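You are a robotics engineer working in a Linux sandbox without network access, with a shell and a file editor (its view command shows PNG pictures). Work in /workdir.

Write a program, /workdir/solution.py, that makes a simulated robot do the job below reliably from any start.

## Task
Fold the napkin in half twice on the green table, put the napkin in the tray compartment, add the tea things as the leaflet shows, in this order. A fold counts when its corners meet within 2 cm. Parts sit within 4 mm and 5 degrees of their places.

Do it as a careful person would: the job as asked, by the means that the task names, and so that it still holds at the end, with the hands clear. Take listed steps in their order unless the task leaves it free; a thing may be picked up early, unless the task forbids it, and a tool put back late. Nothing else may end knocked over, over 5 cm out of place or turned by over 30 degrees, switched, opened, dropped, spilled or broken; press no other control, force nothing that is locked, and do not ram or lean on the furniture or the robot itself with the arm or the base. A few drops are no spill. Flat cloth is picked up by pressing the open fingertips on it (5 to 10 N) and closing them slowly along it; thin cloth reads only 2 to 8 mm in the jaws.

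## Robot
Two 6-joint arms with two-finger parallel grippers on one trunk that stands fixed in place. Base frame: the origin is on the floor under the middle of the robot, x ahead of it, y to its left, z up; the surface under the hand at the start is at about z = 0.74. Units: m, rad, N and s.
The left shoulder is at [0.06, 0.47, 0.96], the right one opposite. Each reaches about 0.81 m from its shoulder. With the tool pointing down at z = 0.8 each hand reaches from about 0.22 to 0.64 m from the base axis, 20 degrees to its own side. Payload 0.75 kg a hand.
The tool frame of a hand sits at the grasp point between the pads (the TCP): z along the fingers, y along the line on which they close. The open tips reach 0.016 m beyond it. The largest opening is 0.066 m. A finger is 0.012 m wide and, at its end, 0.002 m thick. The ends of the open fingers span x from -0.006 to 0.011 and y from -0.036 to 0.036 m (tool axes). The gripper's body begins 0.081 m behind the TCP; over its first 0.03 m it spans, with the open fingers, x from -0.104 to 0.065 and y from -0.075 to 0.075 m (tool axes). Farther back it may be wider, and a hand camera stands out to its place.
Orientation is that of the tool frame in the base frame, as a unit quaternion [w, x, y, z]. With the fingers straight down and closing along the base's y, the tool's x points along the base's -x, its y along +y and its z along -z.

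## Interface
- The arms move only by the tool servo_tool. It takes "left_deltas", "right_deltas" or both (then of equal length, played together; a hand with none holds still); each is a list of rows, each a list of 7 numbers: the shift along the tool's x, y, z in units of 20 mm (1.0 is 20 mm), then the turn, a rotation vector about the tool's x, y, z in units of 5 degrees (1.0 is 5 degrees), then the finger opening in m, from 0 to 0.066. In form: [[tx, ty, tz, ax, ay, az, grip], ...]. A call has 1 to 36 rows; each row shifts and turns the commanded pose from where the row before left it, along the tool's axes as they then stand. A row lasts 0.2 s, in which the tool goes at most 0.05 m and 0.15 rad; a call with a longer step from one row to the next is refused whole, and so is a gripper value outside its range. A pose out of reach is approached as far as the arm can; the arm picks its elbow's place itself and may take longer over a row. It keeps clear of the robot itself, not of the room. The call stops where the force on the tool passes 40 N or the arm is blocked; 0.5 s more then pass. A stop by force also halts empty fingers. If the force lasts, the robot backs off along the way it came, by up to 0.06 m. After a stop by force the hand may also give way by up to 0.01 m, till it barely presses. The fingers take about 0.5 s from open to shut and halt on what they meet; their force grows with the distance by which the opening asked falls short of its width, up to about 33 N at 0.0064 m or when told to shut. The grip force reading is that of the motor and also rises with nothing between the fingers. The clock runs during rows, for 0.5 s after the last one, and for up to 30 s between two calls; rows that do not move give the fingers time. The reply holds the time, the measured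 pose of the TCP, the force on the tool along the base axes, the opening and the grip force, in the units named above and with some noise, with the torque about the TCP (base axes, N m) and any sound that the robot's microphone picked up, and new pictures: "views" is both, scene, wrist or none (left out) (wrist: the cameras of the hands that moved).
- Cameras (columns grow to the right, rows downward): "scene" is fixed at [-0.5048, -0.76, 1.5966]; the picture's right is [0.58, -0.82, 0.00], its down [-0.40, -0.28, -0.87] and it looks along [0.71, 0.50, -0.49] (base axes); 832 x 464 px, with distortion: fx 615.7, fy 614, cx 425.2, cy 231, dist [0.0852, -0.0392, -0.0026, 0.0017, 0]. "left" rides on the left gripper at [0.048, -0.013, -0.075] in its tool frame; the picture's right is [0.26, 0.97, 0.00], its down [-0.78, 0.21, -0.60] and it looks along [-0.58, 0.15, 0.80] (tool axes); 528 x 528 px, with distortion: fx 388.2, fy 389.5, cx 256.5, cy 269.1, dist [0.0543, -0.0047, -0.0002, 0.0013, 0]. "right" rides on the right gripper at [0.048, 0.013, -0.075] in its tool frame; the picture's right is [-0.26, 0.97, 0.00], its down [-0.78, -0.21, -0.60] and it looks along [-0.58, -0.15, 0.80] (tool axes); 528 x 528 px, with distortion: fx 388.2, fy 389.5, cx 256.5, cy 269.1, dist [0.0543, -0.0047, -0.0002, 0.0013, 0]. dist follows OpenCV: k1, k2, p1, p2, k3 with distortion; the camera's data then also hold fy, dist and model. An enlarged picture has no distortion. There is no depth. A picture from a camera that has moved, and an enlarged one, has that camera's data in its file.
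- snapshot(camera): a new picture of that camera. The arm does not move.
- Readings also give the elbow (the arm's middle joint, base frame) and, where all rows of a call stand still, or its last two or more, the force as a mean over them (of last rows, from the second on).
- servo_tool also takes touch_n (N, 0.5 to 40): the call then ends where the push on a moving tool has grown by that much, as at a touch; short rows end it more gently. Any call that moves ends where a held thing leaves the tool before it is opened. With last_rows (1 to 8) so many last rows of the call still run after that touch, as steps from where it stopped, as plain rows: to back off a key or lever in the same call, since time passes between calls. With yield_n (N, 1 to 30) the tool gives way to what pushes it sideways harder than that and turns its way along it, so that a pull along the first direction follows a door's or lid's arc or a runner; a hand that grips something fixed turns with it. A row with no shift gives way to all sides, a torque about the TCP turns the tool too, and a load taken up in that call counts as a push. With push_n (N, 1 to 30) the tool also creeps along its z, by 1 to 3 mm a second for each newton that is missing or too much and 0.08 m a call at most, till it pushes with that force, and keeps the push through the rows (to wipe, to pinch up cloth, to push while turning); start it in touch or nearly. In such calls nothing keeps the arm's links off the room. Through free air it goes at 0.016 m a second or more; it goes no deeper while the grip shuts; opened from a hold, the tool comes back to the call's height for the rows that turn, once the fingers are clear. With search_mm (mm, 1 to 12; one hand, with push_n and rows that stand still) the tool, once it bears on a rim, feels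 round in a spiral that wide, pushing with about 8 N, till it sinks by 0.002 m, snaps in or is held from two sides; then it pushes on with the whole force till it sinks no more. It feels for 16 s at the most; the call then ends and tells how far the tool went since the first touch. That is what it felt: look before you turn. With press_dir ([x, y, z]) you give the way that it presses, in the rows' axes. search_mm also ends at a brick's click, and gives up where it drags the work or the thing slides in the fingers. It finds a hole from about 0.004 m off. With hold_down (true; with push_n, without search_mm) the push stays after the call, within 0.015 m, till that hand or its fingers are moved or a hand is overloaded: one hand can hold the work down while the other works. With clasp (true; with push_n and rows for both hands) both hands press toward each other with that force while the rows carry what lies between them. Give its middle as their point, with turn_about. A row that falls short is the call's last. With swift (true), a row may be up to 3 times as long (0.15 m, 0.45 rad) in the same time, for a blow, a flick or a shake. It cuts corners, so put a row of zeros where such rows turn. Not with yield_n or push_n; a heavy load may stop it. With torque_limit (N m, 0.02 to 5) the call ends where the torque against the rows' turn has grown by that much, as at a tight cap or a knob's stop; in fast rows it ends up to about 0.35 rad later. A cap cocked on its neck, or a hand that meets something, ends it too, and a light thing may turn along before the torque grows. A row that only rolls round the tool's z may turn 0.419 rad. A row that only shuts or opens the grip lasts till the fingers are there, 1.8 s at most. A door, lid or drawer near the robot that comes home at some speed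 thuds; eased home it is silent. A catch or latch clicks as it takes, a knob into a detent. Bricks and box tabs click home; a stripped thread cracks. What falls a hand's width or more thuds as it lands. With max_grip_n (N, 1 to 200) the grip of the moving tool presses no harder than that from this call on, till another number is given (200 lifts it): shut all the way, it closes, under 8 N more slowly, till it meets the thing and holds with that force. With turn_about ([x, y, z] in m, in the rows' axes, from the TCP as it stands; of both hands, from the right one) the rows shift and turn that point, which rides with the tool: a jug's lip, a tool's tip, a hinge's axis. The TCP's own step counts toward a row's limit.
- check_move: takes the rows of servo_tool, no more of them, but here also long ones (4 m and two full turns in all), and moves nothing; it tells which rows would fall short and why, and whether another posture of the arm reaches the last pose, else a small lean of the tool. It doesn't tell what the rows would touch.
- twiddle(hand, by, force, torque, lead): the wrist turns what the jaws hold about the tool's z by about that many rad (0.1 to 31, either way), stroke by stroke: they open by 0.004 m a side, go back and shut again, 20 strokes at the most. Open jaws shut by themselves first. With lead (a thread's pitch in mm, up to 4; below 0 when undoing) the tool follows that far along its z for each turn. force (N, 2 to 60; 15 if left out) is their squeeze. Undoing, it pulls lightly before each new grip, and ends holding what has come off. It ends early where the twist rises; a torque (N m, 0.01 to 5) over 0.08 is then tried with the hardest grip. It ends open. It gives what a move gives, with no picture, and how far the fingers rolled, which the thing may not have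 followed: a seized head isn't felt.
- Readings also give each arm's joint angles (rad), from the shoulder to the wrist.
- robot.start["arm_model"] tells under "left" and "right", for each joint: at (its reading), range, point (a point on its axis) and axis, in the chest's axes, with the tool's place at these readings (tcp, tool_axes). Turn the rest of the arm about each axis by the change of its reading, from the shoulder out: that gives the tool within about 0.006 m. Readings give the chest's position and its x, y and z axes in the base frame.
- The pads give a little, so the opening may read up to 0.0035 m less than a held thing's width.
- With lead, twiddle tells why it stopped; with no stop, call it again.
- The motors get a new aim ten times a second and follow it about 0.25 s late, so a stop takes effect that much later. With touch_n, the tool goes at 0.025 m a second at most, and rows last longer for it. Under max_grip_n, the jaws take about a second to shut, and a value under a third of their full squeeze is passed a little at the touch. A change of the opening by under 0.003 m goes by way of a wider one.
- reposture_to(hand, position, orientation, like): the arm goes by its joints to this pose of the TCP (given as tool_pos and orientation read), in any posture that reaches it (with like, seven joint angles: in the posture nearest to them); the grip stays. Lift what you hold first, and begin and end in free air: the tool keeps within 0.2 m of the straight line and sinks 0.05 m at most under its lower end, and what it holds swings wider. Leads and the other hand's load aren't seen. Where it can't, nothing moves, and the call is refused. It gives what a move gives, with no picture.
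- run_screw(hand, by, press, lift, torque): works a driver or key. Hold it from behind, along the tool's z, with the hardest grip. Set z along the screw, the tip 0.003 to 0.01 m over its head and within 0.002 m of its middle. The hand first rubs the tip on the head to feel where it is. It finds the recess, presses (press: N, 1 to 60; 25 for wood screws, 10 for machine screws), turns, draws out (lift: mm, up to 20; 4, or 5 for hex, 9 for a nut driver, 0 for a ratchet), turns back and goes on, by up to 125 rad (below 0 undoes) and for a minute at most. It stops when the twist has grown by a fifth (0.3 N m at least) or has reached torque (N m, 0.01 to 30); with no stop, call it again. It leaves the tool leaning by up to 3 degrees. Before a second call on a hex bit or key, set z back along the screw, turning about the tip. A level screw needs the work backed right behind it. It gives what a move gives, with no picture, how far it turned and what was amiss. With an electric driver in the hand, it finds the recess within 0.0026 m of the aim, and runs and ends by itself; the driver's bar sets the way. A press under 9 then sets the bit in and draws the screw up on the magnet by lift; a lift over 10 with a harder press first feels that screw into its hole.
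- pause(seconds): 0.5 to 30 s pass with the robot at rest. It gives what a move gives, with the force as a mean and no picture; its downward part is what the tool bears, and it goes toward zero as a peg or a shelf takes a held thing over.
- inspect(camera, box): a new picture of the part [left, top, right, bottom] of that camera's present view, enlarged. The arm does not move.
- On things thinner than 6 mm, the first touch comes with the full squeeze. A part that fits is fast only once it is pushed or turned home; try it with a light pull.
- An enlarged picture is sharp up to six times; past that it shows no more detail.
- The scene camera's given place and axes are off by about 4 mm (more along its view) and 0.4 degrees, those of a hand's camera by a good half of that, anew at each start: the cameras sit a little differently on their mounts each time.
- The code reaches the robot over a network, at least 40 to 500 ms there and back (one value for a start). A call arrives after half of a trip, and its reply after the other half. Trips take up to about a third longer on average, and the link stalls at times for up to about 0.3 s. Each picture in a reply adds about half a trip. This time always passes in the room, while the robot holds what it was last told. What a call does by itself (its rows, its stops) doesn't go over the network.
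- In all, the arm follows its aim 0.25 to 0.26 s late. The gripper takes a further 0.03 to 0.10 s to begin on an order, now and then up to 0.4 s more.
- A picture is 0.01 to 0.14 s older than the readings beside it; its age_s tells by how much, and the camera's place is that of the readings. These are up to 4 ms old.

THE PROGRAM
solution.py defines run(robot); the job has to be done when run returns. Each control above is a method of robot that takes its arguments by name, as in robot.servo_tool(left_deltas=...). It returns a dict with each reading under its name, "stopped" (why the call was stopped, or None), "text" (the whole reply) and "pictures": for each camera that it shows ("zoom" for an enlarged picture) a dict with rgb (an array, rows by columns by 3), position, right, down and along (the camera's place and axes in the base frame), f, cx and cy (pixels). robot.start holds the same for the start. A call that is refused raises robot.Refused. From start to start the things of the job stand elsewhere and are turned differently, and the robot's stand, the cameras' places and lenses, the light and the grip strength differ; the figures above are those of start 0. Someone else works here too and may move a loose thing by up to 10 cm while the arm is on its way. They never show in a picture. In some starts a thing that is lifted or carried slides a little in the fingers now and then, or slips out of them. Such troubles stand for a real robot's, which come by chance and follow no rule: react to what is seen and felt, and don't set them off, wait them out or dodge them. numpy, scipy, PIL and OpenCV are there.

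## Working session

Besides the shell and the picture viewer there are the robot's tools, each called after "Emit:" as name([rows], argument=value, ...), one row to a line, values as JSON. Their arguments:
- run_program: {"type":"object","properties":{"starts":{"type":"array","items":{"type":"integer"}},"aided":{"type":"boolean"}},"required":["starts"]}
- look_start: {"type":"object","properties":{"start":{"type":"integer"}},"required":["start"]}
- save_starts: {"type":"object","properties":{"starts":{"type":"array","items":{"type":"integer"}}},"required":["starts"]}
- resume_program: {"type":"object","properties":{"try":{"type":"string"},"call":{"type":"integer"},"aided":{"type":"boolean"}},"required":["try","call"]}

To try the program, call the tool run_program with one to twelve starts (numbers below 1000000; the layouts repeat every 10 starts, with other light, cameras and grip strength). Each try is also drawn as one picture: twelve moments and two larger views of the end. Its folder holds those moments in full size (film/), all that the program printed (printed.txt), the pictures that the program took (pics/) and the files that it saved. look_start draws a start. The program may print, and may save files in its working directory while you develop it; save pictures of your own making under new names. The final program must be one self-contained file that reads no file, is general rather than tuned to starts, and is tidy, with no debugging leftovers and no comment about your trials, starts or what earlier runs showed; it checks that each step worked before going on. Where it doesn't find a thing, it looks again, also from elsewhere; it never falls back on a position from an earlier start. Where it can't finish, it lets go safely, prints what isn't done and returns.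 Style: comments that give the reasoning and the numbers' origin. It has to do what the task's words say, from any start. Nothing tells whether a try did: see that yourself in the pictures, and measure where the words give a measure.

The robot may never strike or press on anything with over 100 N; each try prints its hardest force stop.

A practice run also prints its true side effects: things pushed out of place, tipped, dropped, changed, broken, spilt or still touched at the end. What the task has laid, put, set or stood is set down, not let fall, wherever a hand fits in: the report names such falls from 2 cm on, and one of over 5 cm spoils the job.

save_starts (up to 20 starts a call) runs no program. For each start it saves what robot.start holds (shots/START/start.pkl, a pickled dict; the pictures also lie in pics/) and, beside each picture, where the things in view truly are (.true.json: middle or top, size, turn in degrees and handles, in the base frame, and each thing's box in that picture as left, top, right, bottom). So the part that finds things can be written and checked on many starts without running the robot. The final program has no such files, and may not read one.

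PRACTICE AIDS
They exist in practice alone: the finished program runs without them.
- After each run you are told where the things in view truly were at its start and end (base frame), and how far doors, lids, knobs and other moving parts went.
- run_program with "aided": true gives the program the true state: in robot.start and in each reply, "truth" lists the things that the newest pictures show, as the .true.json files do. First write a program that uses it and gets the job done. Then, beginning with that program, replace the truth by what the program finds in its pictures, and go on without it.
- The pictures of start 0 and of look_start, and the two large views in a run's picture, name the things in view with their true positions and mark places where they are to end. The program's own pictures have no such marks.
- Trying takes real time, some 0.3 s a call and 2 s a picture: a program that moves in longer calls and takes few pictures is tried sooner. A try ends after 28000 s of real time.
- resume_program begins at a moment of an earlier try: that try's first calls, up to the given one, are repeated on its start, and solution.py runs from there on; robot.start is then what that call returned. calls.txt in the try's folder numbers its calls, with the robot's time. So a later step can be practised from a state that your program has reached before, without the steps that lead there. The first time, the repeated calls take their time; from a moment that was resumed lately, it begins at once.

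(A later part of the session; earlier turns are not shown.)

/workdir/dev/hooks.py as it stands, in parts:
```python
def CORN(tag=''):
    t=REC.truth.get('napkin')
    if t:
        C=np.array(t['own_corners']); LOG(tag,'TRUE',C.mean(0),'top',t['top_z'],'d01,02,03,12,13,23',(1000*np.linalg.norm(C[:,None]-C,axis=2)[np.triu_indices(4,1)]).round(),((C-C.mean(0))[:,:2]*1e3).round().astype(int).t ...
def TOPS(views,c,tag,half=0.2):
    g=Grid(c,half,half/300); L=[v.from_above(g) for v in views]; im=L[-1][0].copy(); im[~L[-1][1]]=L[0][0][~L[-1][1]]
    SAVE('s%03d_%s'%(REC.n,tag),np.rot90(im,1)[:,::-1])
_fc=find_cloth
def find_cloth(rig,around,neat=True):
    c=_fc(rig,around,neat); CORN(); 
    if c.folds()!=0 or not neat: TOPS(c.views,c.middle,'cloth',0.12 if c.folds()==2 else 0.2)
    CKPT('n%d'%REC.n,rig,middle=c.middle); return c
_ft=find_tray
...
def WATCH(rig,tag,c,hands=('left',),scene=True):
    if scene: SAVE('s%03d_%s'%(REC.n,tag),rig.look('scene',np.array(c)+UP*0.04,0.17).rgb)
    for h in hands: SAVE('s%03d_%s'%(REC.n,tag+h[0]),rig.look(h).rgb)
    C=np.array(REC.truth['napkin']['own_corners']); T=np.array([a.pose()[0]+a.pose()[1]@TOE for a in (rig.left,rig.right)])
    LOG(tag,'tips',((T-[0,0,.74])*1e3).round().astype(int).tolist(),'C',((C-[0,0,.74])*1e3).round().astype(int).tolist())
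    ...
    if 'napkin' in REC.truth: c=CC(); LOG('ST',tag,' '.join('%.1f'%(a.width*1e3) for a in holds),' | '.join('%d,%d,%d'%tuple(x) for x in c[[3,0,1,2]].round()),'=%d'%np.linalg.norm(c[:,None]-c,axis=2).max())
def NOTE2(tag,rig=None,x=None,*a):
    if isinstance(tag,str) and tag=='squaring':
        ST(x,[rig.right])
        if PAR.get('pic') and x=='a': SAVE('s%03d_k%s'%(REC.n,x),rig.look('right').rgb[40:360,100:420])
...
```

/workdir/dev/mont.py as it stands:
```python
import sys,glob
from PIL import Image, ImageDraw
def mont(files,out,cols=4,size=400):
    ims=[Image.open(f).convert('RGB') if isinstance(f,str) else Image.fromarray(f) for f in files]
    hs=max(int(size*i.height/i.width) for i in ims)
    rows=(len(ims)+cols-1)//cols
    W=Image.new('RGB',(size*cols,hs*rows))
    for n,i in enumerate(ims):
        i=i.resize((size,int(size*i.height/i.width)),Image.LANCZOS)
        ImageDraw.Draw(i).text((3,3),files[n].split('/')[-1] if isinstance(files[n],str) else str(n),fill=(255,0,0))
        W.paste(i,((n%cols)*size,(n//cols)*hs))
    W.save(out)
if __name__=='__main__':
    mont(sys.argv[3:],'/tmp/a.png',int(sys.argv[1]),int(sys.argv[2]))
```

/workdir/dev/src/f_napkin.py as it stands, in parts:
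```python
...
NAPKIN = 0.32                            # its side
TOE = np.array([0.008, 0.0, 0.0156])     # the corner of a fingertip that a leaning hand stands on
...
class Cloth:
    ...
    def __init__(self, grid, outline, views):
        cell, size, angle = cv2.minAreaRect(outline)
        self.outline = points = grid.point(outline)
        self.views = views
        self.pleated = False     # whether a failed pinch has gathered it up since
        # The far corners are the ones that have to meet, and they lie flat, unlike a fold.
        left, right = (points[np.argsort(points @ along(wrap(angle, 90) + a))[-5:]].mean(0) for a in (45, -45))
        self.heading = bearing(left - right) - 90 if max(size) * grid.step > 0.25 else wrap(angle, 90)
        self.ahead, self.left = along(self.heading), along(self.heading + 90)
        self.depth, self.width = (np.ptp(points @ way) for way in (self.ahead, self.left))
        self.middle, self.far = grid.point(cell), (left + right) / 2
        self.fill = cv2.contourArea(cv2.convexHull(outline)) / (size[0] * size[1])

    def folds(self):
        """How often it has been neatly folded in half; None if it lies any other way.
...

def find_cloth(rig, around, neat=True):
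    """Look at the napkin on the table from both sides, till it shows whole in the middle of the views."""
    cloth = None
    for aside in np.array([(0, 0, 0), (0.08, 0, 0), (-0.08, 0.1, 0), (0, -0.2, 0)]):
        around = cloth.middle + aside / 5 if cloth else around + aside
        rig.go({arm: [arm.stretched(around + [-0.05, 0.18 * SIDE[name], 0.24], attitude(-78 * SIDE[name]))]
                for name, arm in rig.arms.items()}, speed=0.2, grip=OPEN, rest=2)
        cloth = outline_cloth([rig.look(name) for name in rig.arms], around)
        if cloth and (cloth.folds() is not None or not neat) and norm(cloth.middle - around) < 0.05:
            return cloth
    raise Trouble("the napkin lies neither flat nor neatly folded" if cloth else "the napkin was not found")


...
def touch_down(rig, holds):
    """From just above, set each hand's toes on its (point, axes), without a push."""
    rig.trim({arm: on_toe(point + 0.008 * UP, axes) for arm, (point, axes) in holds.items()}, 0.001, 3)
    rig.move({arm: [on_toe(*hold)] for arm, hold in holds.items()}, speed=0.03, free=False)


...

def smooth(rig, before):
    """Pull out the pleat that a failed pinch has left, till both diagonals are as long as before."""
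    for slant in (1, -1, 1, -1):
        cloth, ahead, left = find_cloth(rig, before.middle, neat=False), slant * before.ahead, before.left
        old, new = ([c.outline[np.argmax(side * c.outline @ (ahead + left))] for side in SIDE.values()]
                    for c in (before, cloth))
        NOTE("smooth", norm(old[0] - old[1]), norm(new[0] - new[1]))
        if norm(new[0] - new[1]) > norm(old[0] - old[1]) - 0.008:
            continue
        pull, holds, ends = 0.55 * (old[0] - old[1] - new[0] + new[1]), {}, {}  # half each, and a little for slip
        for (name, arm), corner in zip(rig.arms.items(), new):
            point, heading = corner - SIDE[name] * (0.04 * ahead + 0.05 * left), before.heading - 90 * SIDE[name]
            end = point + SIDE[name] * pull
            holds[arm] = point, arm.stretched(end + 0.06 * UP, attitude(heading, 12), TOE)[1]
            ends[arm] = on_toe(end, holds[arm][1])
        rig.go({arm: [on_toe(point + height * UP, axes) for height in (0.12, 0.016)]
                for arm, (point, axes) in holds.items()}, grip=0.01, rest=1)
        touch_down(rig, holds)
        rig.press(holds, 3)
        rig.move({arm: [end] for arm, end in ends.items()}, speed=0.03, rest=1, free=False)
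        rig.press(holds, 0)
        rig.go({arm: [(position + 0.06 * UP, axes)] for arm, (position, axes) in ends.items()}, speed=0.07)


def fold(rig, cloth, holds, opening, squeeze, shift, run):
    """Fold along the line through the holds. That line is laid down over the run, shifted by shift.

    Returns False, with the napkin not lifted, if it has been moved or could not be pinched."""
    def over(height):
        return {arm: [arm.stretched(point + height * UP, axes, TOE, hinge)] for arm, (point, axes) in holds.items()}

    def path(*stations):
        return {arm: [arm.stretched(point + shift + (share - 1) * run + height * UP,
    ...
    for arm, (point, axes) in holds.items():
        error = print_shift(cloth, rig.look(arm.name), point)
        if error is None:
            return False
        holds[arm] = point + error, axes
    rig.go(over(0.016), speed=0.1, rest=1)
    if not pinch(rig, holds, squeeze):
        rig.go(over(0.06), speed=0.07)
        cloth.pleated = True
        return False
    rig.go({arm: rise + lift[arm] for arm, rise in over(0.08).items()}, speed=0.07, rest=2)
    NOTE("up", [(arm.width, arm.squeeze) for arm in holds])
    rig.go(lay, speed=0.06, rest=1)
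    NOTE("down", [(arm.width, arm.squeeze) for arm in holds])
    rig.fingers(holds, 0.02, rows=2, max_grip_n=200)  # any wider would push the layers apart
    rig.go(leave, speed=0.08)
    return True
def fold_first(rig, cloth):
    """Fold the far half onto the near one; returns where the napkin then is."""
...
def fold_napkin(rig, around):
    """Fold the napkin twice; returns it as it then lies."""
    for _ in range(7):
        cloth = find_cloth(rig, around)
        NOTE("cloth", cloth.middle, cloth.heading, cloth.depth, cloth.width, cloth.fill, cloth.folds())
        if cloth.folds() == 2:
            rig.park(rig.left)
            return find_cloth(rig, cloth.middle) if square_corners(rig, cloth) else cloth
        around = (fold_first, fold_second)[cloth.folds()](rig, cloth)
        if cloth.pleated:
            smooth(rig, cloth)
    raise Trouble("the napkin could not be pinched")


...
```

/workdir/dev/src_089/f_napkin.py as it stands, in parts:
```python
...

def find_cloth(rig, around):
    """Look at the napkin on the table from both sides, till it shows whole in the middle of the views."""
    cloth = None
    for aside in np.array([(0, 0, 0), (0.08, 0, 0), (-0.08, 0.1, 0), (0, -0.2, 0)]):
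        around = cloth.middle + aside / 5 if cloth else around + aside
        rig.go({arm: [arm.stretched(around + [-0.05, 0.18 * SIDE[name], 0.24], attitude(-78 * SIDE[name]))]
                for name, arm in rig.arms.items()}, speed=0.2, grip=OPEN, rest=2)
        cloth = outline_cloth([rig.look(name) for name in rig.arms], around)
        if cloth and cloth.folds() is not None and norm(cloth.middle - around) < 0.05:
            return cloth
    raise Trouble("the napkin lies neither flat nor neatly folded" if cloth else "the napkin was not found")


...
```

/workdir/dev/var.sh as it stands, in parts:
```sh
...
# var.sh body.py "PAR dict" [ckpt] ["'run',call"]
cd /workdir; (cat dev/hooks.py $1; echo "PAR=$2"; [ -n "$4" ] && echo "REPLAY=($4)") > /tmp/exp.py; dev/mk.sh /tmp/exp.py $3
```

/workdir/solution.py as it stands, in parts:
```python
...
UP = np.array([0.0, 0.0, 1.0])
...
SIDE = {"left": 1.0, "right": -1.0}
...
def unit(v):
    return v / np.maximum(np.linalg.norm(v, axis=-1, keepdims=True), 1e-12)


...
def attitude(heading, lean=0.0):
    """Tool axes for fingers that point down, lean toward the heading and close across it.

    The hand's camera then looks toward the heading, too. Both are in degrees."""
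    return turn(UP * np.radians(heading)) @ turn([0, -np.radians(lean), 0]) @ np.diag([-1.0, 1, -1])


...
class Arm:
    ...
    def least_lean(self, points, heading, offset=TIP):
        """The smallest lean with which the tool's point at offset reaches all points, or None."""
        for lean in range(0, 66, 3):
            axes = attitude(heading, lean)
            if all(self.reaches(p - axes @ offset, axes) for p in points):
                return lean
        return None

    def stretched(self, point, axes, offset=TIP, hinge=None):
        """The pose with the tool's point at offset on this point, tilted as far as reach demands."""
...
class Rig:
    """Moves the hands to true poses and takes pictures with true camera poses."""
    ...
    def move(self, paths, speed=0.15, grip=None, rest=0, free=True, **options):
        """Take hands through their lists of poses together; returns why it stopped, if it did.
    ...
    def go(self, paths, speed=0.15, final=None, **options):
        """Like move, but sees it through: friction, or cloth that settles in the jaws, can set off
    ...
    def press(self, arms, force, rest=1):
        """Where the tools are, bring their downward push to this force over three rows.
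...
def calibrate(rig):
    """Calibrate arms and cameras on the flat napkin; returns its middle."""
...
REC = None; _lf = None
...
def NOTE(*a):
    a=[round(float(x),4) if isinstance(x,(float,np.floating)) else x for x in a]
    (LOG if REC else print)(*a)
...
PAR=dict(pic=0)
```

```bash
cd /workdir/dev; cat src/b_arm.py
```

```text
# ---------------------------------------------------------------- one arm

# A finger's corners in tool axes, y counted from the jaw's face, and boxes round the hand's
# rail, body and two cameras. They come from the robot's description and from pictures.
FINGER = 1e-3 * np.array([[8.1, 0, 15.7], [8.1, 2.9, 15.7], [-1.6, 0, 15.7], [-1.6, 2.9, 15.7],
                          [12.1, 11.5, -4.5], [12.1, 0, -4.5], [-8.8, 0, -4.5],
                          [22, 31, -50], [22, 8, -50], [-25, 6, -50], [-25, 31, -50]])
HAND = 1e-3 * np.array([[[-25, -75, -111], [25, 75, -75]], [[-38, -38, -230], [38, 38, -81]],
                        [[25, -32, -125], [68, 32, -68]], [[-125, -45, -155], [-25, 45, -85]]])


def box_corners(low, high):
    return np.array([[x, y, z] for x in (low[0], high[0]) for y in (low[1], high[1]) for z in (low[2], high[2])])


class Arm:
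    """An arm's kinematics, the errors of its readings and the play that friction gives it."""

    JOINTS = [0, 1, 3, 4, 5, 6]  # of the seven angles that are read, the third is always 0
    # Likely sizes of the errors, after the robot's description: six joint zeros (rad), sag of
    # four joints (rad per m of lever), and the camera's shift (m) and turn (rad) on its mount.
    SPREAD = np.r_[0.02, 0.015, 0.015, 0.05, 0.04, 0.06, [0.02] * 4, [0.003] * 3, [0.005] * 3]
    # N m per rad, from how the force reading grows as the command sinks into the table.
    STIFFNESS = np.array([230.0, 230, 230, 80, 80, 80])

    def __init__(self, name, start):
        self.name = name
        model = start["arm_model"][name]
        chest = np.round(start["chest position"], 3)  # the trunk stands upright and still
        self.zero = np.array(model["at"])[self.JOINTS]
        self.limits = np.array(model["range"])[self.JOINTS]
        self.pivots = np.array(model["point"])[self.JOINTS] + chest
        self.hinges = unit(np.array(model["axis"])[self.JOINTS])
        self.tcp = np.array(model["tcp"]) + chest
        u, _, v = np.linalg.svd(np.array(model["tool_axes"]).T)
        self.tool_axes = u @ v
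        self.shoulder = self.pivots[1]
        self.errors = np.zeros(len(self.SPREAD))
        self.push = 0.0          # the force with which the tool is to press down
        self.bias = np.zeros(6)  # by how much commands have to differ from the angles wanted
        self.update(start)
        self.grip = OPEN if self.width > 0.06 else self.width
        self.restart(*self.chain(self.joints - self.droop(self.joints))[:2])

    def update(self, reply):
        self.width = float(reply[self.name + "_grip_width"])
        self.squeeze = float(reply[self.name + "_grip_force"])
        self.force = np.array(reply[self.name + "_force"], float)
        self.elbow = np.array(reply[self.name + "_elbow"], float)
        # The angles are rounded to 1 mrad, the position to 0.1 mm, so the latter refines them.
        joints = np.array(reply[self.name + "_joint angles"], float)[self.JOINTS]
        position, _, jacobian = self.chain(joints)
        self.joints = joints + np.linalg.pinv(jacobian[:3]) @ (reply[self.name + "_tool_pos"] - position)

    def chain(self, joints):
        """The tool's position, axes and Jacobian at these angles."""
        rotation, shift, hinges, pivots = np.eye(3), np.zeros(3), [], []
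        for hinge, pivot, angle in zip(self.hinges, self.pivots, joints - self.zero):
            hinges.append(rotation @ hinge)
            pivots.append(rotation @ pivot + shift)
            step = turn(hinge * angle)
            shift = shift + rotation @ (pivot - step @ pivot)
            rotation = rotation @ step
        position = rotation @ self.tcp + shift
        jacobian = np.hstack([np.cross(hinges, position - np.array(pivots)), hinges]).T
        return position, rotation @ self.tool_axes, jacobian

    def solve(self, position, axes, joints):
        """The angles, near the given ones, that put the tool at this pose."""
        for _ in range(60):
            p, r, jacobian = self.chain(joints)
            miss = np.r_[position - p, turn_of(axes @ r.T)]
            if norm(miss) < 3e-5:
                return joints
            step = np.linalg.solve(jacobian.T @ jacobian + 1e-6 * np.eye(6), jacobian.T @ miss)
            joints = joints + step * min(1.0, 0.4 / norm(step))
        raise Trouble(f"the {self.name} hand can't reach {np.round(position, 3)}")

    def misread(self, joints, errors=None):
        """By how much the true angles exceed these readings."""
        errors = self.errors if errors is None else errors
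        return errors[:6] - np.r_[0, errors[6:10], 0] * self.chain(joints)[2][2]

    def pose(self, joints=None, errors=None):
        """Where the tool truly is."""
        joints = self.joints if joints is None else joints
        return self.chain(joints + self.misread(joints, errors))[:2]

    def mount(self, view, errors=None):
        """The camera's true place and axes in the tool's frame."""
        errors = self.errors if errors is None else errors
        p, r, _ = self.chain(view.joints)
        return r.T @ (view.read[0] - p) + errors[10:13], turn(errors[13:]) @ r.T @ view.read[1]

    def camera_pose(self, view, errors=None):
        p, r = self.pose(view.joints, errors)
        place, axes = self.mount(view, errors)
        return p + r @ place, r @ axes

    def fingers(self):
        """The corners of both fingers."""
        p, r = self.pose()
        return [p + ((FINGER + [0, self.width / 2, 0]) * [1, side, 1]) @ r.T for side in (1, -1)]

    def links(self):
        """The corners of boxes round the hand's body and round the forearm."""
        p, r = self.pose()
        cube = box_corners(-0.035 * np.ones(3), 0.035 * np.ones(3))
        return [p + box_corners(*box) @ r.T for box in HAND] + [np.r_[p - 0.2 * r[:, 2] + cube, self.elbow + cube]]

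    def outward(self, point):
        """The heading from the shoulder to this point."""
        return bearing(np.asarray(point)[:2] - self.shoulder[:2])

    def reaches(self, position, axes):
        """Whether the pose is reached 0.04 rad off the joints' ends and with a bent elbow."""
        wrist = position - 0.2 * axes[:, 2]  # the wrist's centre is 0.2 m behind the TCP
        if not 0.17 < norm(wrist - self.shoulder) < 0.594:  # 0.606 m with the arm stretched
            return False
        seed = np.array([0, 0.6, 1.3, 0, 1.3, 0.0])
        seed[0] = self.hinges[0, 2] * np.radians(self.outward(wrist))
        seed[5] = self.hinges[0, 2] * np.radians(wrap(self.outward(wrist) + 90 - bearing(axes[:, 1])))
        try:
            joints = self.solve(position, axes, seed)
        except Trouble:
            return False
        joints = joints - self.misread(joints)
        inside = (joints > self.limits[:, 0] + 0.04) & (joints < self.limits[:, 1] - 0.04)
        # A straight wrist is singular, and with the forearm rolled far, the pose lies beyond that.
        return bool(inside.all() and joints[4] > 0.25 and abs(joints[3]) < 1.4)

    def least_lean(self, points, heading, offset=TIP):
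        """The smallest lean with which the tool's point at offset reaches all points, or None."""
        for lean in range(0, 66, 3):
            axes = attitude(heading, lean)
            if all(self.reaches(p - axes @ offset, axes) for p in points):
                return lean
        return None

    def stretched(self, point, axes, offset=TIP, hinge=None):
        """The pose with the tool's point at offset on this point, tilted as far as reach demands."""
        outward = np.cross(along(self.outward(point)), UP)
        hinge = outward if hinge is None else hinge * np.sign(hinge @ outward)
        for angle in sorted(np.radians(np.arange(45, -21, -2.5)), key=abs):
            tilted = turn(hinge * angle) @ axes
            if self.reaches(point - tilted @ offset, tilted):
                return point - tilted @ offset, tilted
        raise Trouble(f"the {self.name} hand can't reach {np.round(point, 3)}")

    # A joint only starts to move once its command is ahead of it by its play, and the
    # shoulder also droops under the arm's weight. Both were measured by comparing commands
    # with readings all over the workspace; both grow with the shoulder's lever.

    def droop(self, joints):
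        return np.array([0, 0.05 * abs(self.chain(joints)[2][2, 1]), 0, 0, 0, 0])

    def play(self, joints):
        """A sixth less than the measured play, so that corrections don't overshoot."""
        lever = min(abs(self.chain(joints)[2][2, 1]), 0.58)
        return np.array([0.0025, 0.004 + 0.028 * lever, 0.0062, 0.001, 0.003, 0.002])

    def restart(self, position, axes):
        """Take this as the commanded pose, with the joints anywhere in their play."""
        self.command = (position, axes)
        self.aim = self.solve(position, axes, self.joints)
        self.goal, self.ahead = self.joints, np.zeros(6)

    def settle(self):
        """At rest in free air: plan on from where the arm is, and allow for what it is off."""
        self.goal = self.joints
        lag = self.aim - self.goal + self.droop(self.goal) - self.ahead * self.play(self.goal)
        self.bias = np.clip(lag, -0.06, 0.06)  # friction can't account for more than three times the play

    def command_for(self, position, axes):
        """The pose to command next, so that the tool truly gets to the given one."""
        misread = self.misread(self.goal)
        goal = self.solve(position, axes, self.goal + misread) - misread
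        if (goal < self.limits[:, 0] - 0.1).any() or (goal > self.limits[:, 1] + 0.1).any() or goal[4] < 0.1:
            raise Trouble(f"the {self.name} arm would run into a joint's end or flip its wrist")
        # The play is crossed within two encoder counts (3 mrad) of a joint's turning back.
        self.ahead = np.clip(self.ahead + (goal - self.goal) / 0.0015, -1, 1)
        self.goal = goal
        self.aim = (goal + self.bias - self.droop(goal) + self.ahead * self.play(goal)
                    - self.push * self.chain(goal)[2][2] / self.STIFFNESS)
        return self.chain(self.aim)[:2]


def between(a, b, share):
    """The pose this share of the way from a to b."""
    return a[0] + share * (b[0] - a[0]), a[1] @ turn(share * turn_of(a[1].T @ b[1]))


def steps_between(a, b, shift, angle):
    return max(1, int(np.ceil(max(norm(b[0] - a[0]) / shift, norm(turn_of(a[1].T @ b[1])) / angle))))


def command_after(stopped, arm, way):
    """An arm's commanded pose once a call along the poses of this way has ended early."""
    p, r, _ = arm.chain(arm.joints)
    if "measured one" in stopped:
        return p, r
    short = re.findall(r"(\w+) hand out of reach.*?row (\d+).*?short by ([\d.]+) m", stopped)
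    if short:
        row = min(int(number) for _, number, _ in short)
        lack = sum(float(length) for hand, _, length in short if hand == arm.name)
        return between(way[row], way[row - 1], lack / max(lack, norm(way[row][0] - way[row - 1][0]), 1e-6))
    near = [between(a, b, s) for a, b in zip(way, way[1:]) for s in np.linspace(0, 1, 11)]
    return min(near, key=lambda c: norm(c[0] - p) + 0.1 * norm(turn_of(r.T @ c[1])))


# ---------------------------------------------------------------- the whole robot

class Rig:
    """Moves the hands to true poses and takes pictures with true camera poses."""

    def __init__(self, robot):
        self.robot = robot
        self.left, self.right = Arm("left", robot.start), Arm("right", robot.start)
        self.arms = {"left": self.left, "right": self.right}
        self.scene_errors = np.zeros(6)
        self.scene = View("scene", robot.start["pictures"]["scene"])
        self.table = 0.74        # roughly, as told; the calibration measures it
        self.whites = {}         # the cloth's colour round each slice, as each camera saw it
        self.white = {}          # what white looks like to each camera

    def other(self, arm):
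        return self.right if arm is self.left else self.left

    def move(self, paths, speed=0.15, grip=None, rest=0, free=True, **options):
        """Take hands through their lists of poses together; returns why it stopped, if it did.

        grip is the opening to reach by the end. free=False says that the hand ends up touching
        something: the lag is then a push, and must not be taken for an error to correct."""
        last = {arm: arm.pose(arm.goal) for arm in paths}
        plan = {arm: [arm.command] for arm in paths}
        before = {arm: (arm.goal, arm.ahead, arm.aim) for arm in paths}
        try:
            for poses in zip(*paths.values()):
                goals = dict(zip(paths, poses))
                count = max(steps_between(last[a], goals[a], 0.2 * speed, 0.12) for a in paths)
                for k in range(1, count + 1):
                    elbows = {a: a.goal[2] for a in paths}
                    ends = {a: a.command_for(*between(last[a], goals[a], k / count)) for a in paths}
                    # A nearly straight elbow has to turn slowly, or its friction reads as a blow.
                    parts = max(1 + int(abs(a.goal[2] / elbows[a] - 1) / 0.15) for a in paths)
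                    for arm, commands in plan.items():
                        commands += [between(commands[-1], ends[arm], (j + 1) / parts) for j in range(parts)]
                last = goals
        except Trouble:
            for arm in paths:
                arm.goal, arm.ahead, arm.aim = before[arm]
            raise
        rows = {}
        for arm, commands in plan.items():
            grips = np.linspace(arm.grip, arm.grip if grip is None else grip, len(commands))
            rows[arm] = list(zip(commands, grips))[1:]
            rows[arm] += rows[arm][-1:] * rest
        stopped = self.play(rows, **options)
        if free and not stopped:
            for arm in paths:
                arm.settle()
        return stopped

    def go(self, paths, speed=0.15, final=None, **options):
        """Like move, but sees it through: friction, or cloth that settles in the jaws, can set off
        a stop, so it goes on twice more at half the speed, unless the stop has the words final."""
        for _ in range(3):
            arm = next(iter(paths))
            way = [arm.pose()] + paths[arm]
            stopped = self.move(paths, speed, **options)
            if not stopped or final and final in stopped:
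                return stopped
            here = arm.pose()[0]
            leg = int(np.argmin([norm(a[0] - here) + norm(b[0] - here) - norm(a[0] - b[0])
                                 for a, b in zip(way, way[1:])]))
            paths, speed = {a: path[leg:] for a, path in paths.items()}, speed / 2
        raise Trouble("something is in a hand's way")

    def play(self, steps, **options):
        """Send rows of (commanded pose, opening), at most 36 in a call.

        Crossing the joints' play can make a step too long for one row (0.05 m, 0.15 rad)."""
        rows, last = {arm: [] for arm in steps}, [arm.command for arm in steps]
        for step in zip(*steps.values()):
            parts = max(steps_between(a, b, 0.049, 0.147) for a, (b, _) in zip(last, step))
            for arm, a, (b, grip) in zip(steps, last, step):
                rows[arm] += [(between(a, b, k / parts), grip) for k in range(1, parts)] + [(b, grip)]
            last = [pose for pose, _ in step]
        for first in range(0, len(next(iter(rows.values()))), 36):
            deltas, ways = {}, {}
            for arm in rows:
                ways[arm] = [arm.command]
                deltas[arm.name + "_deltas"] = []
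                for (position, axes), grip in rows[arm][first:first + 36]:
                    p, r = arm.command
                    row = np.r_[r.T @ (position - p) / 0.02, np.degrees(turn_of(r.T @ axes)) / 5,
                                np.clip(grip, 0, OPEN)]
                    deltas[arm.name + "_deltas"].append(row.round(6).tolist())
                    arm.command, arm.grip = (position, axes), row[6]
                    ways[arm].append(arm.command)
            reply = self.robot.servo_tool(**deltas, **options)
            for arm in self.arms.values():
                arm.update(reply)
            # A row that falls short ends the call as well, though only the text says so.
            stopped = reply["stopped"] or "\n".join(re.findall(r".* hand out of reach.*", reply["text"]))
            if stopped:
                for arm, way in ways.items():
                    if rows[arm][0][1] != rows[arm][-1][1]:
                        arm.grip = arm.width  # the jaws were on their way, too
                    arm.restart(*command_after(stopped, arm, way))
                return stopped
        return None

    def fingers(self, arms, opening, rows=1, rest=2, poses=None, **options):
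        """Bring the jaws to this opening over so many rows; the hands stay, or go to the poses."""
        plan = {arm: [] for arm in arms}
        for arm in arms:
            start = arm.pose(arm.goal)
            for row, grip in enumerate(np.linspace(arm.grip, opening, rows + 1)[1:]):
                share = min(1.0, (row + 2) / rows)  # the soft arm needs a row's lead over the jaws
                plan[arm].append((arm.command_for(*between(start, poses[arm], share)) if poses else arm.command, grip))
            plan[arm] += plan[arm][-1:] * rest
        return self.play(plan, **options)

    def press(self, arms, force, rest=1):
        """Where the tools are, bring their downward push to this force over three rows.

        Each joint is wound up by its own share of the load, so the tool neither tilts nor skids."""
        rows = {arm: [] for arm in arms}
        for arm in arms:
            pose = arm.pose(arm.goal)
            for arm.push in np.linspace(arm.push, force, 4)[1:]:
                rows[arm].append((arm.command_for(*pose), arm.grip))
            rows[arm] += rows[arm][-1:] * rest
        return self.play(rows)

    def trim(self, goals, within=0.001, tries=4):
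        """Repeat the move to a pose in free air until the readings say that the tool is there."""
        for _ in range(tries):
            off = {arm: [goal] for arm, goal in goals.items()
                   if norm((arm.pose()[0] - goal[0]) * [1, 1, 0.5]) > within}
            if not off or self.move(off, speed=0.02, rest=1):
                return

    def park(self, *arms):
        """Raise hands (both, if none is named) out of the way, in front of their shoulders."""
        self.go({arm: [(at_height(arm.shoulder + [0.24, 0, 0], self.table + 0.3), attitude(0))]
                 for arm in arms or self.arms.values()}, speed=0.2)

    def locate(self, view):
        """Give a view its camera's true pose."""
        if view.camera == "scene":
            view.place = view.read[0] + self.scene_errors[:3]
            view.axes = turn(self.scene_errors[3:]) @ view.read[1]
        else:
            view.place, view.axes = self.arms[view.camera].camera_pose(view)

    def look(self, camera, around=None, half=0.2):
        """A new picture; the scene camera's is enlarged to the square round a point if given."""
        if camera == "scene" and around is not None:
            box = self.scene.project(around + half * np.array([[1, 1, 0], [1, -1, 0], [-1, -1, 0], [-1, 1, 0]]))
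            size = np.array(self.scene.rgb.shape[1::-1])
            low = np.clip(box.min(0), 0, size - 60)
            high = np.clip(box.max(0), low + 60, size)
            reply = self.robot.inspect(camera=camera, box=[int(v) for v in (*low, *high)])
            view = View(camera, reply["pictures"]["zoom"])
        else:
            view = View(camera, self.robot.snapshot(camera=camera)["pictures"][camera])
        if camera in self.arms:
            view.joints = self.arms[camera].joints
        view.balance(self.white.get(camera, 1.0))
        self.locate(view)
        self.mask_robot(view)
        return view

    def mask_robot(self, view):
        """Blank what hands and arms hide in the view."""
        for arm in self.arms.values():
            solids = arm.fingers() if arm.name == view.camera else arm.fingers() + arm.links()
            for corners in solids:
                if ((corners - view.place) @ view.axes[:, 2]).min() > 0.01:
                    hull = cv2.convexHull(view.project(corners).round().astype(np.int32))
                    cv2.fillConvexPoly(view.clear, hull, 0)
                    cv2.polylines(view.clear, [hull], True, 0, 7)
```

```bash
cd /workdir; cat dev/dbg.py; cat runs/100_start42/log.txt | cut -c1-220 | head -20; grep -h ' cloth ' runs/089*/log.txt | cut -c1-150 | head -30
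```

```text
# ======== development harness (not part of the final program)
import pickle as _pk, base64 as _b64, zlib as _zl, time as _tm, traceback as _tb, sys as _sys
np.set_printoptions(precision=4, suppress=True, linewidth=200)
class Rec:
    def __init__(s, robot):
        s._r = robot; s.start = robot.start; s.Refused = robot.Refused; s.n = 0; s.truth = {}; s.clock = 0
        s._old = []
        if globals().get('REPLAY'):
            with open('/workdir/runs/%s/calls.pkl' % REPLAY[0], 'rb') as f: s._old = [_pk.load(f) for _ in range(REPLAY[1] + 1)]
            s.start = s._undump(0)
        s._f = open('calls.pkl', 'wb'); s._dump(('start', {}, dict(s.start))); s._see(s.start)
    def _undump(s, n):
        r = dict(s._old[n][2]); r['pictures'] = {k: {**p, 'rgb': cv2.imdecode(p['rgb'], 1)} for k, p in r['pictures'].items()}; return r
    def live(s): return s.n + 1 >= len(s._old)
    def _dump(s, x):
        n, kw, r = x; r = dict(r)
        r['pictures'] = {k: {**p, 'rgb': cv2.imencode('.png', p['rgb'])[1]} for k, p in (r.get('pictures') or {}).items()}
        _pk.dump((n, kw, r), s._f); s._f.flush()
    def _see(s, r):
        for t in r.get('truth') or []: s.truth[t['name']] = t
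        s.clock = r.get('clock', s.clock)
    def __getattr__(s, name):
        def f(**kw):
            if s.live(): r = getattr(s._r, name)(**kw)
            else:
                o = s._old[s.n + 1]; r = s._undump(s.n + 1)
                assert o[0] == name and all(np.shape(o[1].get(k)) == np.shape(v) and np.allclose(o[1][k], v, atol=2e-3) for k, v in kw.items() if 'deltas' in k), 'replay differs at %d' % (s.n + 1)
            s.n += 1; s._dump((name, kw, r)); s._see(r); s.last = r
            if r.get('stopped'): LOG('STOPPED', r['stopped'])
            for l in r['text'].split('\n'):
                if 'sound' in l or 'heard' in l: LOG('SOUND', l)
            return r
        return f
REC = None; _lf = None
def LOG(*a):
    global _lf
    _lf = _lf or open('log.txt', 'w')
    print('[%d %.0fs]' % (REC.n, REC.clock), *a, file=_lf); _lf.flush()
def NOTE(*a):
    a=[round(float(x),4) if isinstance(x,(float,np.floating)) else x for x in a]
    (LOG if REC else print)(*a)
def _plain(o, skip): return {k: v for k, v in o.__dict__.items() if k not in skip}
def CKPT(name, rig, **extra):
    d = dict(rig=_plain(rig, ('robot', 'left', 'right', 'arms', 'scene', 'go')), left=rig.left.__dict__, right=rig.right.__dict__, extra=extra,
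             scene={**_plain(rig.scene, ('rgb', 'clear', 'logs', 'hues')), 'shape': rig.scene.rgb.shape}, n=REC.n, truth=REC.truth)
    open('ckpt_%s.txt' % name, 'w').write(_b64.b64encode(_zl.compress(_pk.dumps(d))).decode()); LOG('CKPT', name)
def RESTORE(text):
    d = _pk.loads(_zl.decompress(_b64.b64decode(text)))
    while REC.n < d['n']: REC.n += 1; REC._dump(('pad', {}, {}))
    REC.truth = {**d.get('truth', {}), **({} if REC._old else REC.truth)}
    rig = Rig.__new__(Rig); rig.__dict__.update(d['rig']); rig.robot = REC; rig.arms = {}
    for h in SIDE:
        a = Arm.__new__(Arm); a.__dict__.update(d[h]); setattr(rig, h, a); rig.arms[h] = a
    rig.scene = View.__new__(View); rig.scene.__dict__.update(d['scene']); rig.scene.rgb = np.zeros(d['scene']['shape'], np.float32)
    return rig, d['extra']
_look = Rig.look
def _look2(self, *a, **k):
    v = _look(self, *a, **k); v.n = REC.n
    d = _plain(v, ('rgb', 'clear', 'logs', 'hues')); d.update(white=self.white.get(v.camera), table=self.table, truth=dict(REC.truth), caller=[f.name for f in _tb.extract_stack()[-5:-1]],
        arms={h: dict(x.__dict__) for h, x in self.arms.items()})
    with open('views.pkl', 'ab') as f: _pk.dump(d, f)
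    return v
Rig.look = _look2
_settle = Arm.settle
def _settle2(a):
    miss = a.chain(a.joints)[0] - a.chain(a.goal)[0] if hasattr(a, 'goal') else np.zeros(3)
    _settle(a)
    if REC:
        with open('settle.pkl', 'ab') as f: _pk.dump((REC.n, a.name, a.joints, a.aim, a.ahead, a.bias, a.chain(a.joints)[2][2], miss), f)
Arm.settle = _settle2
def SAVE(name, img): cv2.imwrite(name + '.png', np.clip(img, 0, 255).astype(np.uint8)[..., ::-1])
_run = run
def run(robot):
    global REC
    REC = Rec(robot); t0 = _tm.time()
    try: main(REC)
    except Exception: LOG(_tb.format_exc()); print(_tb.format_exc()[-150:])
    LOG('real time', _tm.time() - t0, 'cpu', _tm.process_time())
def NOTE2(*a): pass
[25 39s]  TRUE [0.474 0.04  0.74 ] top 0.74 d01,02,03,12,13,23 [319. 452. 319. 319. 452. 319.] [[-168, 151], [-151, -168], [168, -151], [151, 168]]
[25 39s] CKPT n25
[25 39s] cloth [0.4755 0.0402 0.741 ] 2.6849 0.3218 0.3201 0.9976 0
[28 44s] match left 0.9925 [0.     0.0002 0.    ]
[29 44s] match right 0.9883 [0. 0. 0.]
[38 61s] pinch [(0.0015, 33.2), (0.0, 9.9)]
[44 67s]  TRUE [0.476  0.0382 0.74  ] top 0.767 d01,02,03,12,13,23 [320. 421. 276. 270. 421. 320.] [[-146, 153], [-127, -166], [143, -153], [130, 167]]
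[44 67s] CKPT n44
[44 67s] smooth 0.4437 0.4183
[56 85s]  TRUE [0.4698 0.0333 0.7445] top 0.766 d01,02,03,12,13,23 [319. 419. 285. 275. 429. 320.] [[-135, 163], [-145, -155], [129, -163], [150, 156]]
[56 85s] CKPT n56
[56 85s] smooth 0.4503 0.4167
[68 103s]  TRUE [0.4755 0.0343 0.7543] top 0.776 d01,02,03,12,13,23 [299. 416. 260. 251. 374. 304.] [[-166, 125], [-86, -163], [162, -128], [88, 167]]
[68 103s] CKPT n68
[68 103s] smooth 0.4437 0.3651
[80 122s]  TRUE [0.4715 0.0353 0.7658] top 0.775 d01,02,03,12,13,23 [252. 320. 255. 225. 393. 283.] [[-91, 131], [-148, -114], [74, -141], [164, 125]]
[80 122s] CKPT n80
[80 122s] smooth 0.4503 0.3059
[101 148s] Traceback (most recent call last):
  File "solution.py", line 1999, in run
[25 42s] cloth [0.5253 0.0366 0.7404] 2.6437 0.3213 0.3205 0.9977 0
[45 79s] cloth [0.3977 0.0031 0.7404] 2.7883 0.1525 0.3226 0.9699 1
[68 136s] cloth [ 0.397  -0.0255  0.7404] 4.7636 0.1461 0.1468 0.9059 2
[25 50s] cloth [0.5262 0.0375 0.7414] 2.8262 0.3222 0.321 0.9963 0
[43 90s] cloth [0.4032 0.0003 0.7414] 3.026 0.1496 0.3212 0.9776 1
[66 147s] cloth [ 0.3984 -0.0242  0.7414] 4.0536 0.1471 0.1475 0.9295 2
[25 40s] cloth [0.4758 0.0406 0.741 ] 2.716 0.3219 0.3202 0.9969 0
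[45 75s] cloth [0.3794 0.0012 0.741 ] 2.5272 0.1488 0.3215 0.9668 1
[66 126s] cloth [ 0.3776 -0.0241  0.741 ] 0.0 0.148 0.152 0.9016 2
[25 38s] cloth [0.4729 0.0415 0.7412] 3.3601 0.322 0.3213 0.9968 0
[44 71s] cloth [0.3755 0.0027 0.7412] 2.4489 0.1489 0.3213 0.9715 1
[65 120s] cloth [ 0.3708 -0.0256  0.7412] 3.6914 0.148 0.1427 0.9106 2
[25 47s] cloth [0.4742 0.0451 0.742 ] 3.8956 0.3221 0.3217 0.9958 0
[45 88s] cloth [0.3773 0.0044 0.742 ] 1.7685 0.1523 0.3213 0.9774 1
[68 143s] cloth [ 0.373  -0.0256  0.742 ] 4.808 0.1468 0.1506 0.9404 2
[25 43s] cloth [0.4771 0.0446 0.7406] 3.4748 0.3215 0.3205 0.9969 0
[44 78s] cloth [0.3723 0.0064 0.7406] 3.3199 0.1518 0.3207 0.9712 1
[67 129s] cloth [ 0.3703 -0.0275  0.7406] 3.846 0.1511 0.1431 0.8986 2
[25 37s] cloth [0.4751 0.0408 0.7404] 3.1879 0.3228 0.3222 0.9933 0
[45 71s] cloth [0.3782 0.001  0.7404] 2.0159 0.15 0.3218 0.9812 1
[68 119s] cloth [ 0.372  -0.0239  0.7404] 3.7782 0.1533 0.1514 0.9103 2
[25 39s] cloth [0.4734 0.0412 0.7401] 3.1778 0.3226 0.3213 0.9973 0
[45 73s] cloth [0.3772 0.0045 0.7401] 3.0241 0.1489 0.3211 0.9767 1
[66 118s] cloth [ 0.3696 -0.0264  0.7401] 6.1702 0.1464 0.1505 0.9204 2
[25 40s] cloth [0.4733 0.0396 0.7418] 2.7074 0.3216 0.321 0.9928 0
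[45 74s] cloth [0.3758 0.0012 0.7418] 2.4205 0.1484 0.3205 0.981 1
[67 120s] cloth [ 0.3749 -0.0259  0.7418] 3.5763 0.1487 0.1535 0.9202 2
[25 39s] cloth [0.4694 0.0434 0.7382] 3.3622 0.3224 0.3224 0.9968 0
[43 72s] cloth [0.3826 0.0063 0.7382] 5.5923 0.1551 0.327 0.9686 1
[66 120s] cloth [ 0.3754 -0.0184  0.7382] 3.4239 0.1511 0.1477 0.9106 2
```

View /workdir/runs/100_start42/s044_cloth.png

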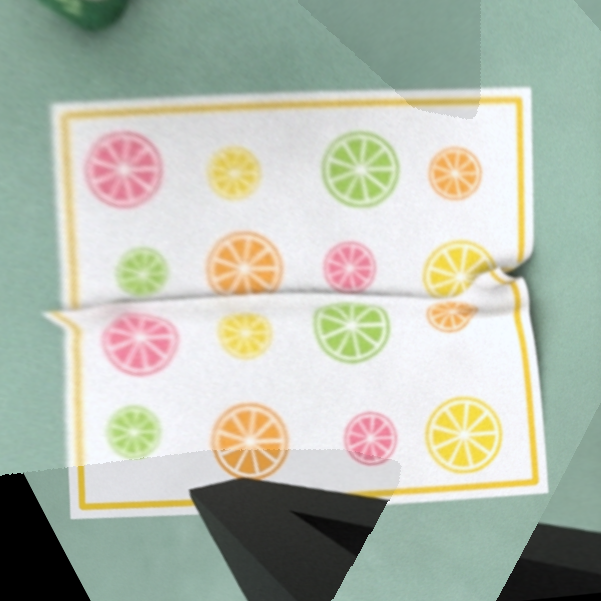

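```bash
cd /workdir/dev; cat > /tmp/s.py <<'EOF'
import re
p='src/f_napkin.py'; s=open(p).read()
a=s.index('def smooth('); b=s.index('def fold(rig')
s=s[:a]+'''def smooth(rig, cloth):
    """Pull out the pleat of a failed pinch: each hand stands on one half and draws it away.

    They have to be straight across from each other, or they would only turn the napkin."""
    def path(*stations):
        return {arm: [arm.stretched(point + SIDE[arm.name] * (share * cloth.pleat + aside * cloth.left) + height * UP,
                                    axes, TOE) for share, aside, height in stations]
                for arm, (point, axes) in holds.items()}

    holds = {}
    for name, arm in rig.arms.items():
        point = cloth.middle + SIDE[name] * ((NAPKIN / 2 - 0.025) * unit(cloth.pleat) - cloth.pleat / 2)
        heading = cloth.heading - 90 * SIDE[name]
        holds[arm] = point, attitude(heading, max(24, arm.least_lean([point + cloth.pleat], heading) or 0))
    rig.go(path((0, 0.15, 0.1), (0, 0, 0.06), (0, 0, 0.016)), grip=0.01, rest=1)
    touch_down(rig, holds)
    rig.press(holds, PAR.get('F', 4))
    rig.move(path((PAR.get('share', 0.65), 0, 0)), speed=0.02, rest=1, free=False)  # half each, and a little for the arms' give
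    NOTE2("smoothed", rig)
    rig.press(holds, 0)
    rig.go(path((0.6, 0, 0.06), (0.6, 0.15, 0.1)), speed=0.1)


'''+s[b:]
s=s.replace('''        self.pleated = False     # whether a failed pinch has gathered it up since
''','''        self.pleat = None        # how much, and which way, a failed pinch has gathered it up since
''')
s=s.replace('def find_cloth(rig, around, neat=True):','def find_cloth(rig, around):').replace('(cloth.folds() is not None or not neat)','cloth.folds() is not None')
s=s.replace('cloth.pleated = True','cloth.pleat = -opening * unit(run)').replace('if cloth.pleated:','if cloth.pleat is not None:')
open(p,'w').write(s)
s=open('hooks.py').read()
s=s.replace('''def find_cloth(rig,around,neat=True):
    c=_fc(rig,around,neat); CORN(); 
    if c.folds()!=0 or not neat: TOPS(c.views,c.middle,'cloth',0.12 if c.folds()==2 else 0.2)
''','''_ol=outline_cloth
def outline_cloth(views,m):
    c=_ol(views,m)
    if c and len(views)>1 and c.folds() is None and REC.n>30: CORN('odd'); TOPS(views,m,'cloth',0.2)
    return c
def find_cloth(rig,around):
    c=_fc(rig,around); CORN(); 
    if c.folds()!=0 or REC.n>35: TOPS(c.views,c.middle,'cloth',0.12 if c.folds()==2 else 0.2)
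''')
s=s.replace("def NOTE2(tag,rig=None,x=None,*a):\n","def NOTE2(tag,rig=None,x=None,*a):\n    if isinstance(tag,str) and tag=='smoothed': WATCH(rig,tag,[.47,.04,.74],())\n")
open('hooks.py','w').write(s)
EOF
python3 /tmp/s.py; cat > e42b.py <<'EOF'
def main(robot):
    rig=Rig(robot); m=calibrate(rig)
    c=find_cloth(rig,m); fold_first(rig,c); smooth(rig,c)
    c=find_cloth(rig,c.middle); NOTE('cloth',c.middle,c.heading,c.depth,c.width,c.fill)
EOF
cd ..; dev/var.sh dev/e42b.py "dict(pic=0)" "" "'100_start42',41"; tail -3 solution.py
```

```text
    c=find_cloth(rig,c.middle); NOTE('cloth',c.middle,c.heading,c.depth,c.width,c.fill)
PAR=dict(pic=0)
REPLAY=('100_start42',41)
```

Emit:
resume_program(try="100_start42", call=41, aided=true)

```text
start 42: the program ran to its end; ended at 77 s after 1 calls; force stops 0; side effects: none; picture: runs/101_start42/film.png
truly, at the start (base frame, m): napkin middle [0.474, 0.04, 0.74], its own corners [[0.306, 0.191, 0.74], [0.323, -0.128, 0.74], [0.642, -0.111, 0.74], [0.625, 0.208, 0.74]], 100% lying open; green table top [0.614, 0.0, 0.74], turned -90.0 degrees; tray compartment top [0.418, -0.315, 0.746], turned -90.0 degrees; pink tea beaker middle [0.648, 0.398, 0.785], turned -102.0 degrees; steel tea strainer middle [0.431, 0.388, 0.773], turned -56.0 degrees; panda lid middle [0.322, 0.419, 0.759], turned -69.0 degrees; green tea caddy middle [0.679, 0.177, 0.771], turned -85.0 degrees; yellow sugar pot middle [0.558, 0.32, 0.766], turned -127.0 degrees; yellow sugar lid middle [0.328, 0.297, 0.755], turned -123.0 degrees; pink sticker tin middle [0.384, 1.035, 0.748], turned -6.0 degrees
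truly, at the end (base frame, m): napkin middle [0.476, 0.039, 0.741], its own corners [[0.33, 0.191, 0.74], [0.349, -0.128, 0.74], [0.619, -0.115, 0.74], [0.606, 0.205, 0.74]], 88% lying open; green table top [0.614, 0.0, 0.74], turned -90.0 degrees; tray compartment top [0.418, -0.315, 0.746], turned -90.0 degrees; pink tea beaker middle [0.648, 0.398, 0.785], turned -102.0 degrees; steel tea strainer middle [0.431, 0.388, 0.773], turned -56.0 degrees; panda lid middle [0.322, 0.419, 0.759], turned -69.0 degrees; green tea caddy middle [0.679, 0.177, 0.771], turned -85.0 degrees; yellow sugar pot middle [0.558, 0.32, 0.766], turned -127.0 degrees; bamboo tea tray middle [0.466, -0.315, 0.752], turned -90.0 degrees
olve
    raise Trouble(f"the {self.name} hand can't reach {np.round(position, 3)}")
<run_path>.Trouble: the left hand can't reach [0.587 0.046 0.772]
```

```bash
cd /workdir/dev; cat > /tmp/s.py <<'EOF'
import re
p='src/f_napkin.py'; s=open(p).read()
a=s.index('def smooth('); b=s.index('def fold(rig')
s=s[:a]+'''def smooth(rig, cloth):
    """Pull out the pleat of a failed pinch: the left hand pins one half, the right draws the other away.

    They have to be straight across from each other, or they would only turn the napkin."""
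    def path(*stations):
        return {arm: [arm.stretched(point - (arm is rig.right) * pull * cloth.pleat + height * UP
                                    + SIDE[arm.name] * aside * cloth.left, axes, TOE)
                      for pull, aside, height in stations] for arm, (point, axes) in holds.items()}

    holds = {}
    for arm, distance in (rig.left, 0.055), (rig.right, -0.105):
        point = cloth.middle + distance * unit(cloth.pleat)
        holds[arm] = point, arm.stretched(point, attitude(cloth.heading - 90 * SIDE[arm.name], 30), TOE)[1]
    rig.go(path((0, 0.15, 0.1), (0, 0, 0.06), (0, 0, 0.016)), grip=PAR.get('grip', 0.01), rest=1)
    touch_down(rig, holds)
    rig.press(holds, PAR.get('F', 4))
    rig.move(path((1.2, 0, 0)), speed=0.03, rest=1, free=False)  # a fifth more, as the arms give
    NOTE2("smoothed", rig)
    rig.press(holds, 0)
    rig.go(path((1.2, 0, 0.06), (1.2, 0.15, 0.1)), speed=0.1)


'''+s[b:]
open(p,'w').write(s)
EOF
python3 /tmp/s.py; cd ..; dev/var.sh dev/e42b.py "dict(pic=0)" "" "'100_start42',41"
```

```text
(no output)
```

Emit:
resume_program(try="100_start42", call=41, aided=true)

```text
start 42: the program ran to its end; ended at 93 s after 13 calls; force stops 0; side effects: none; picture: runs/102_start42/film.png
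truly, at the start (base frame, m): napkin middle [0.474, 0.04, 0.74], its own corners [[0.306, 0.191, 0.74], [0.323, -0.128, 0.74], [0.642, -0.111, 0.74], [0.625, 0.208, 0.74]], 100% lying open; green table top [0.614, 0.0, 0.74], turned -90.0 degrees; tray compartment top [0.418, -0.315, 0.746], turned -90.0 degrees; pink tea beaker middle [0.648, 0.398, 0.785], turned -102.0 degrees; steel tea strainer middle [0.431, 0.388, 0.773], turned -56.0 degrees; panda lid middle [0.322, 0.419, 0.759], turned -69.0 degrees; green tea caddy middle [0.679, 0.177, 0.771], turned -85.0 degrees; yellow sugar pot middle [0.558, 0.32, 0.766], turned -127.0 degrees; yellow sugar lid middle [0.328, 0.297, 0.755], turned -123.0 degrees; pink sticker tin middle [0.384, 1.035, 0.748], turned -6.0 degrees
truly, at the end (base frame, m): napkin middle [0.453, 0.037, 0.742], its own corners [[0.302, 0.151, 0.74], [0.345, -0.113, 0.74], [0.584, -0.106, 0.74], [0.558, 0.202, 0.74]], 75% lying open; green table top [0.614, 0.0, 0.74], turned -90.0 degrees; tray compartment top [0.418, -0.315, 0.746], turned -90.0 degrees; pink tea beaker middle [0.648, 0.398, 0.785], turned -102.0 degrees; steel tea strainer middle [0.431, 0.388, 0.773], turned -56.0 degrees; panda lid middle [0.322, 0.419, 0.759], turned -69.0 degrees; green tea caddy middle [0.679, 0.177, 0.771], turned -85.0 degrees; yellow sugar pot middle [0.558, 0.32, 0.766], turned -127.0 degrees; yellow sugar lid middle [0.328, 0.297, 0.755], turned -123.0 degrees; bamboo tea tray middle [0.466, -0.315, 0.752], turned -90.0 degrees
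```

```bash
cd /workdir; tail -n +6 runs/102_start42/log.txt | cut -c1-200 | head -20; python3 dev/mont.py 2 600 $(ls runs/102_start42/s0*.png | head -2)
```

```text
[49 86s] smoothed tips [[532, 43, 1], [321, 30, 1]] C [[300, 152, 0], [348, -108, 0], [572, -103, 0], [550, 200, 0]]
[54 93s]  TRUE [0.4472 0.0335 0.74  ] top 0.767 d01,02,03,12,13,23 [267. 382. 261. 239. 380. 309.] [[-145, 118], [-102, -147], [137, -140], [111, 168]]
[54 93s] CKPT n54
[54 93s] cloth [0.4635 0.027  0.741 ] 4.5739 0.2979 0.3081 0.8722
[54 93s] real time 60.0844988822937 cpu 8.883672749
```

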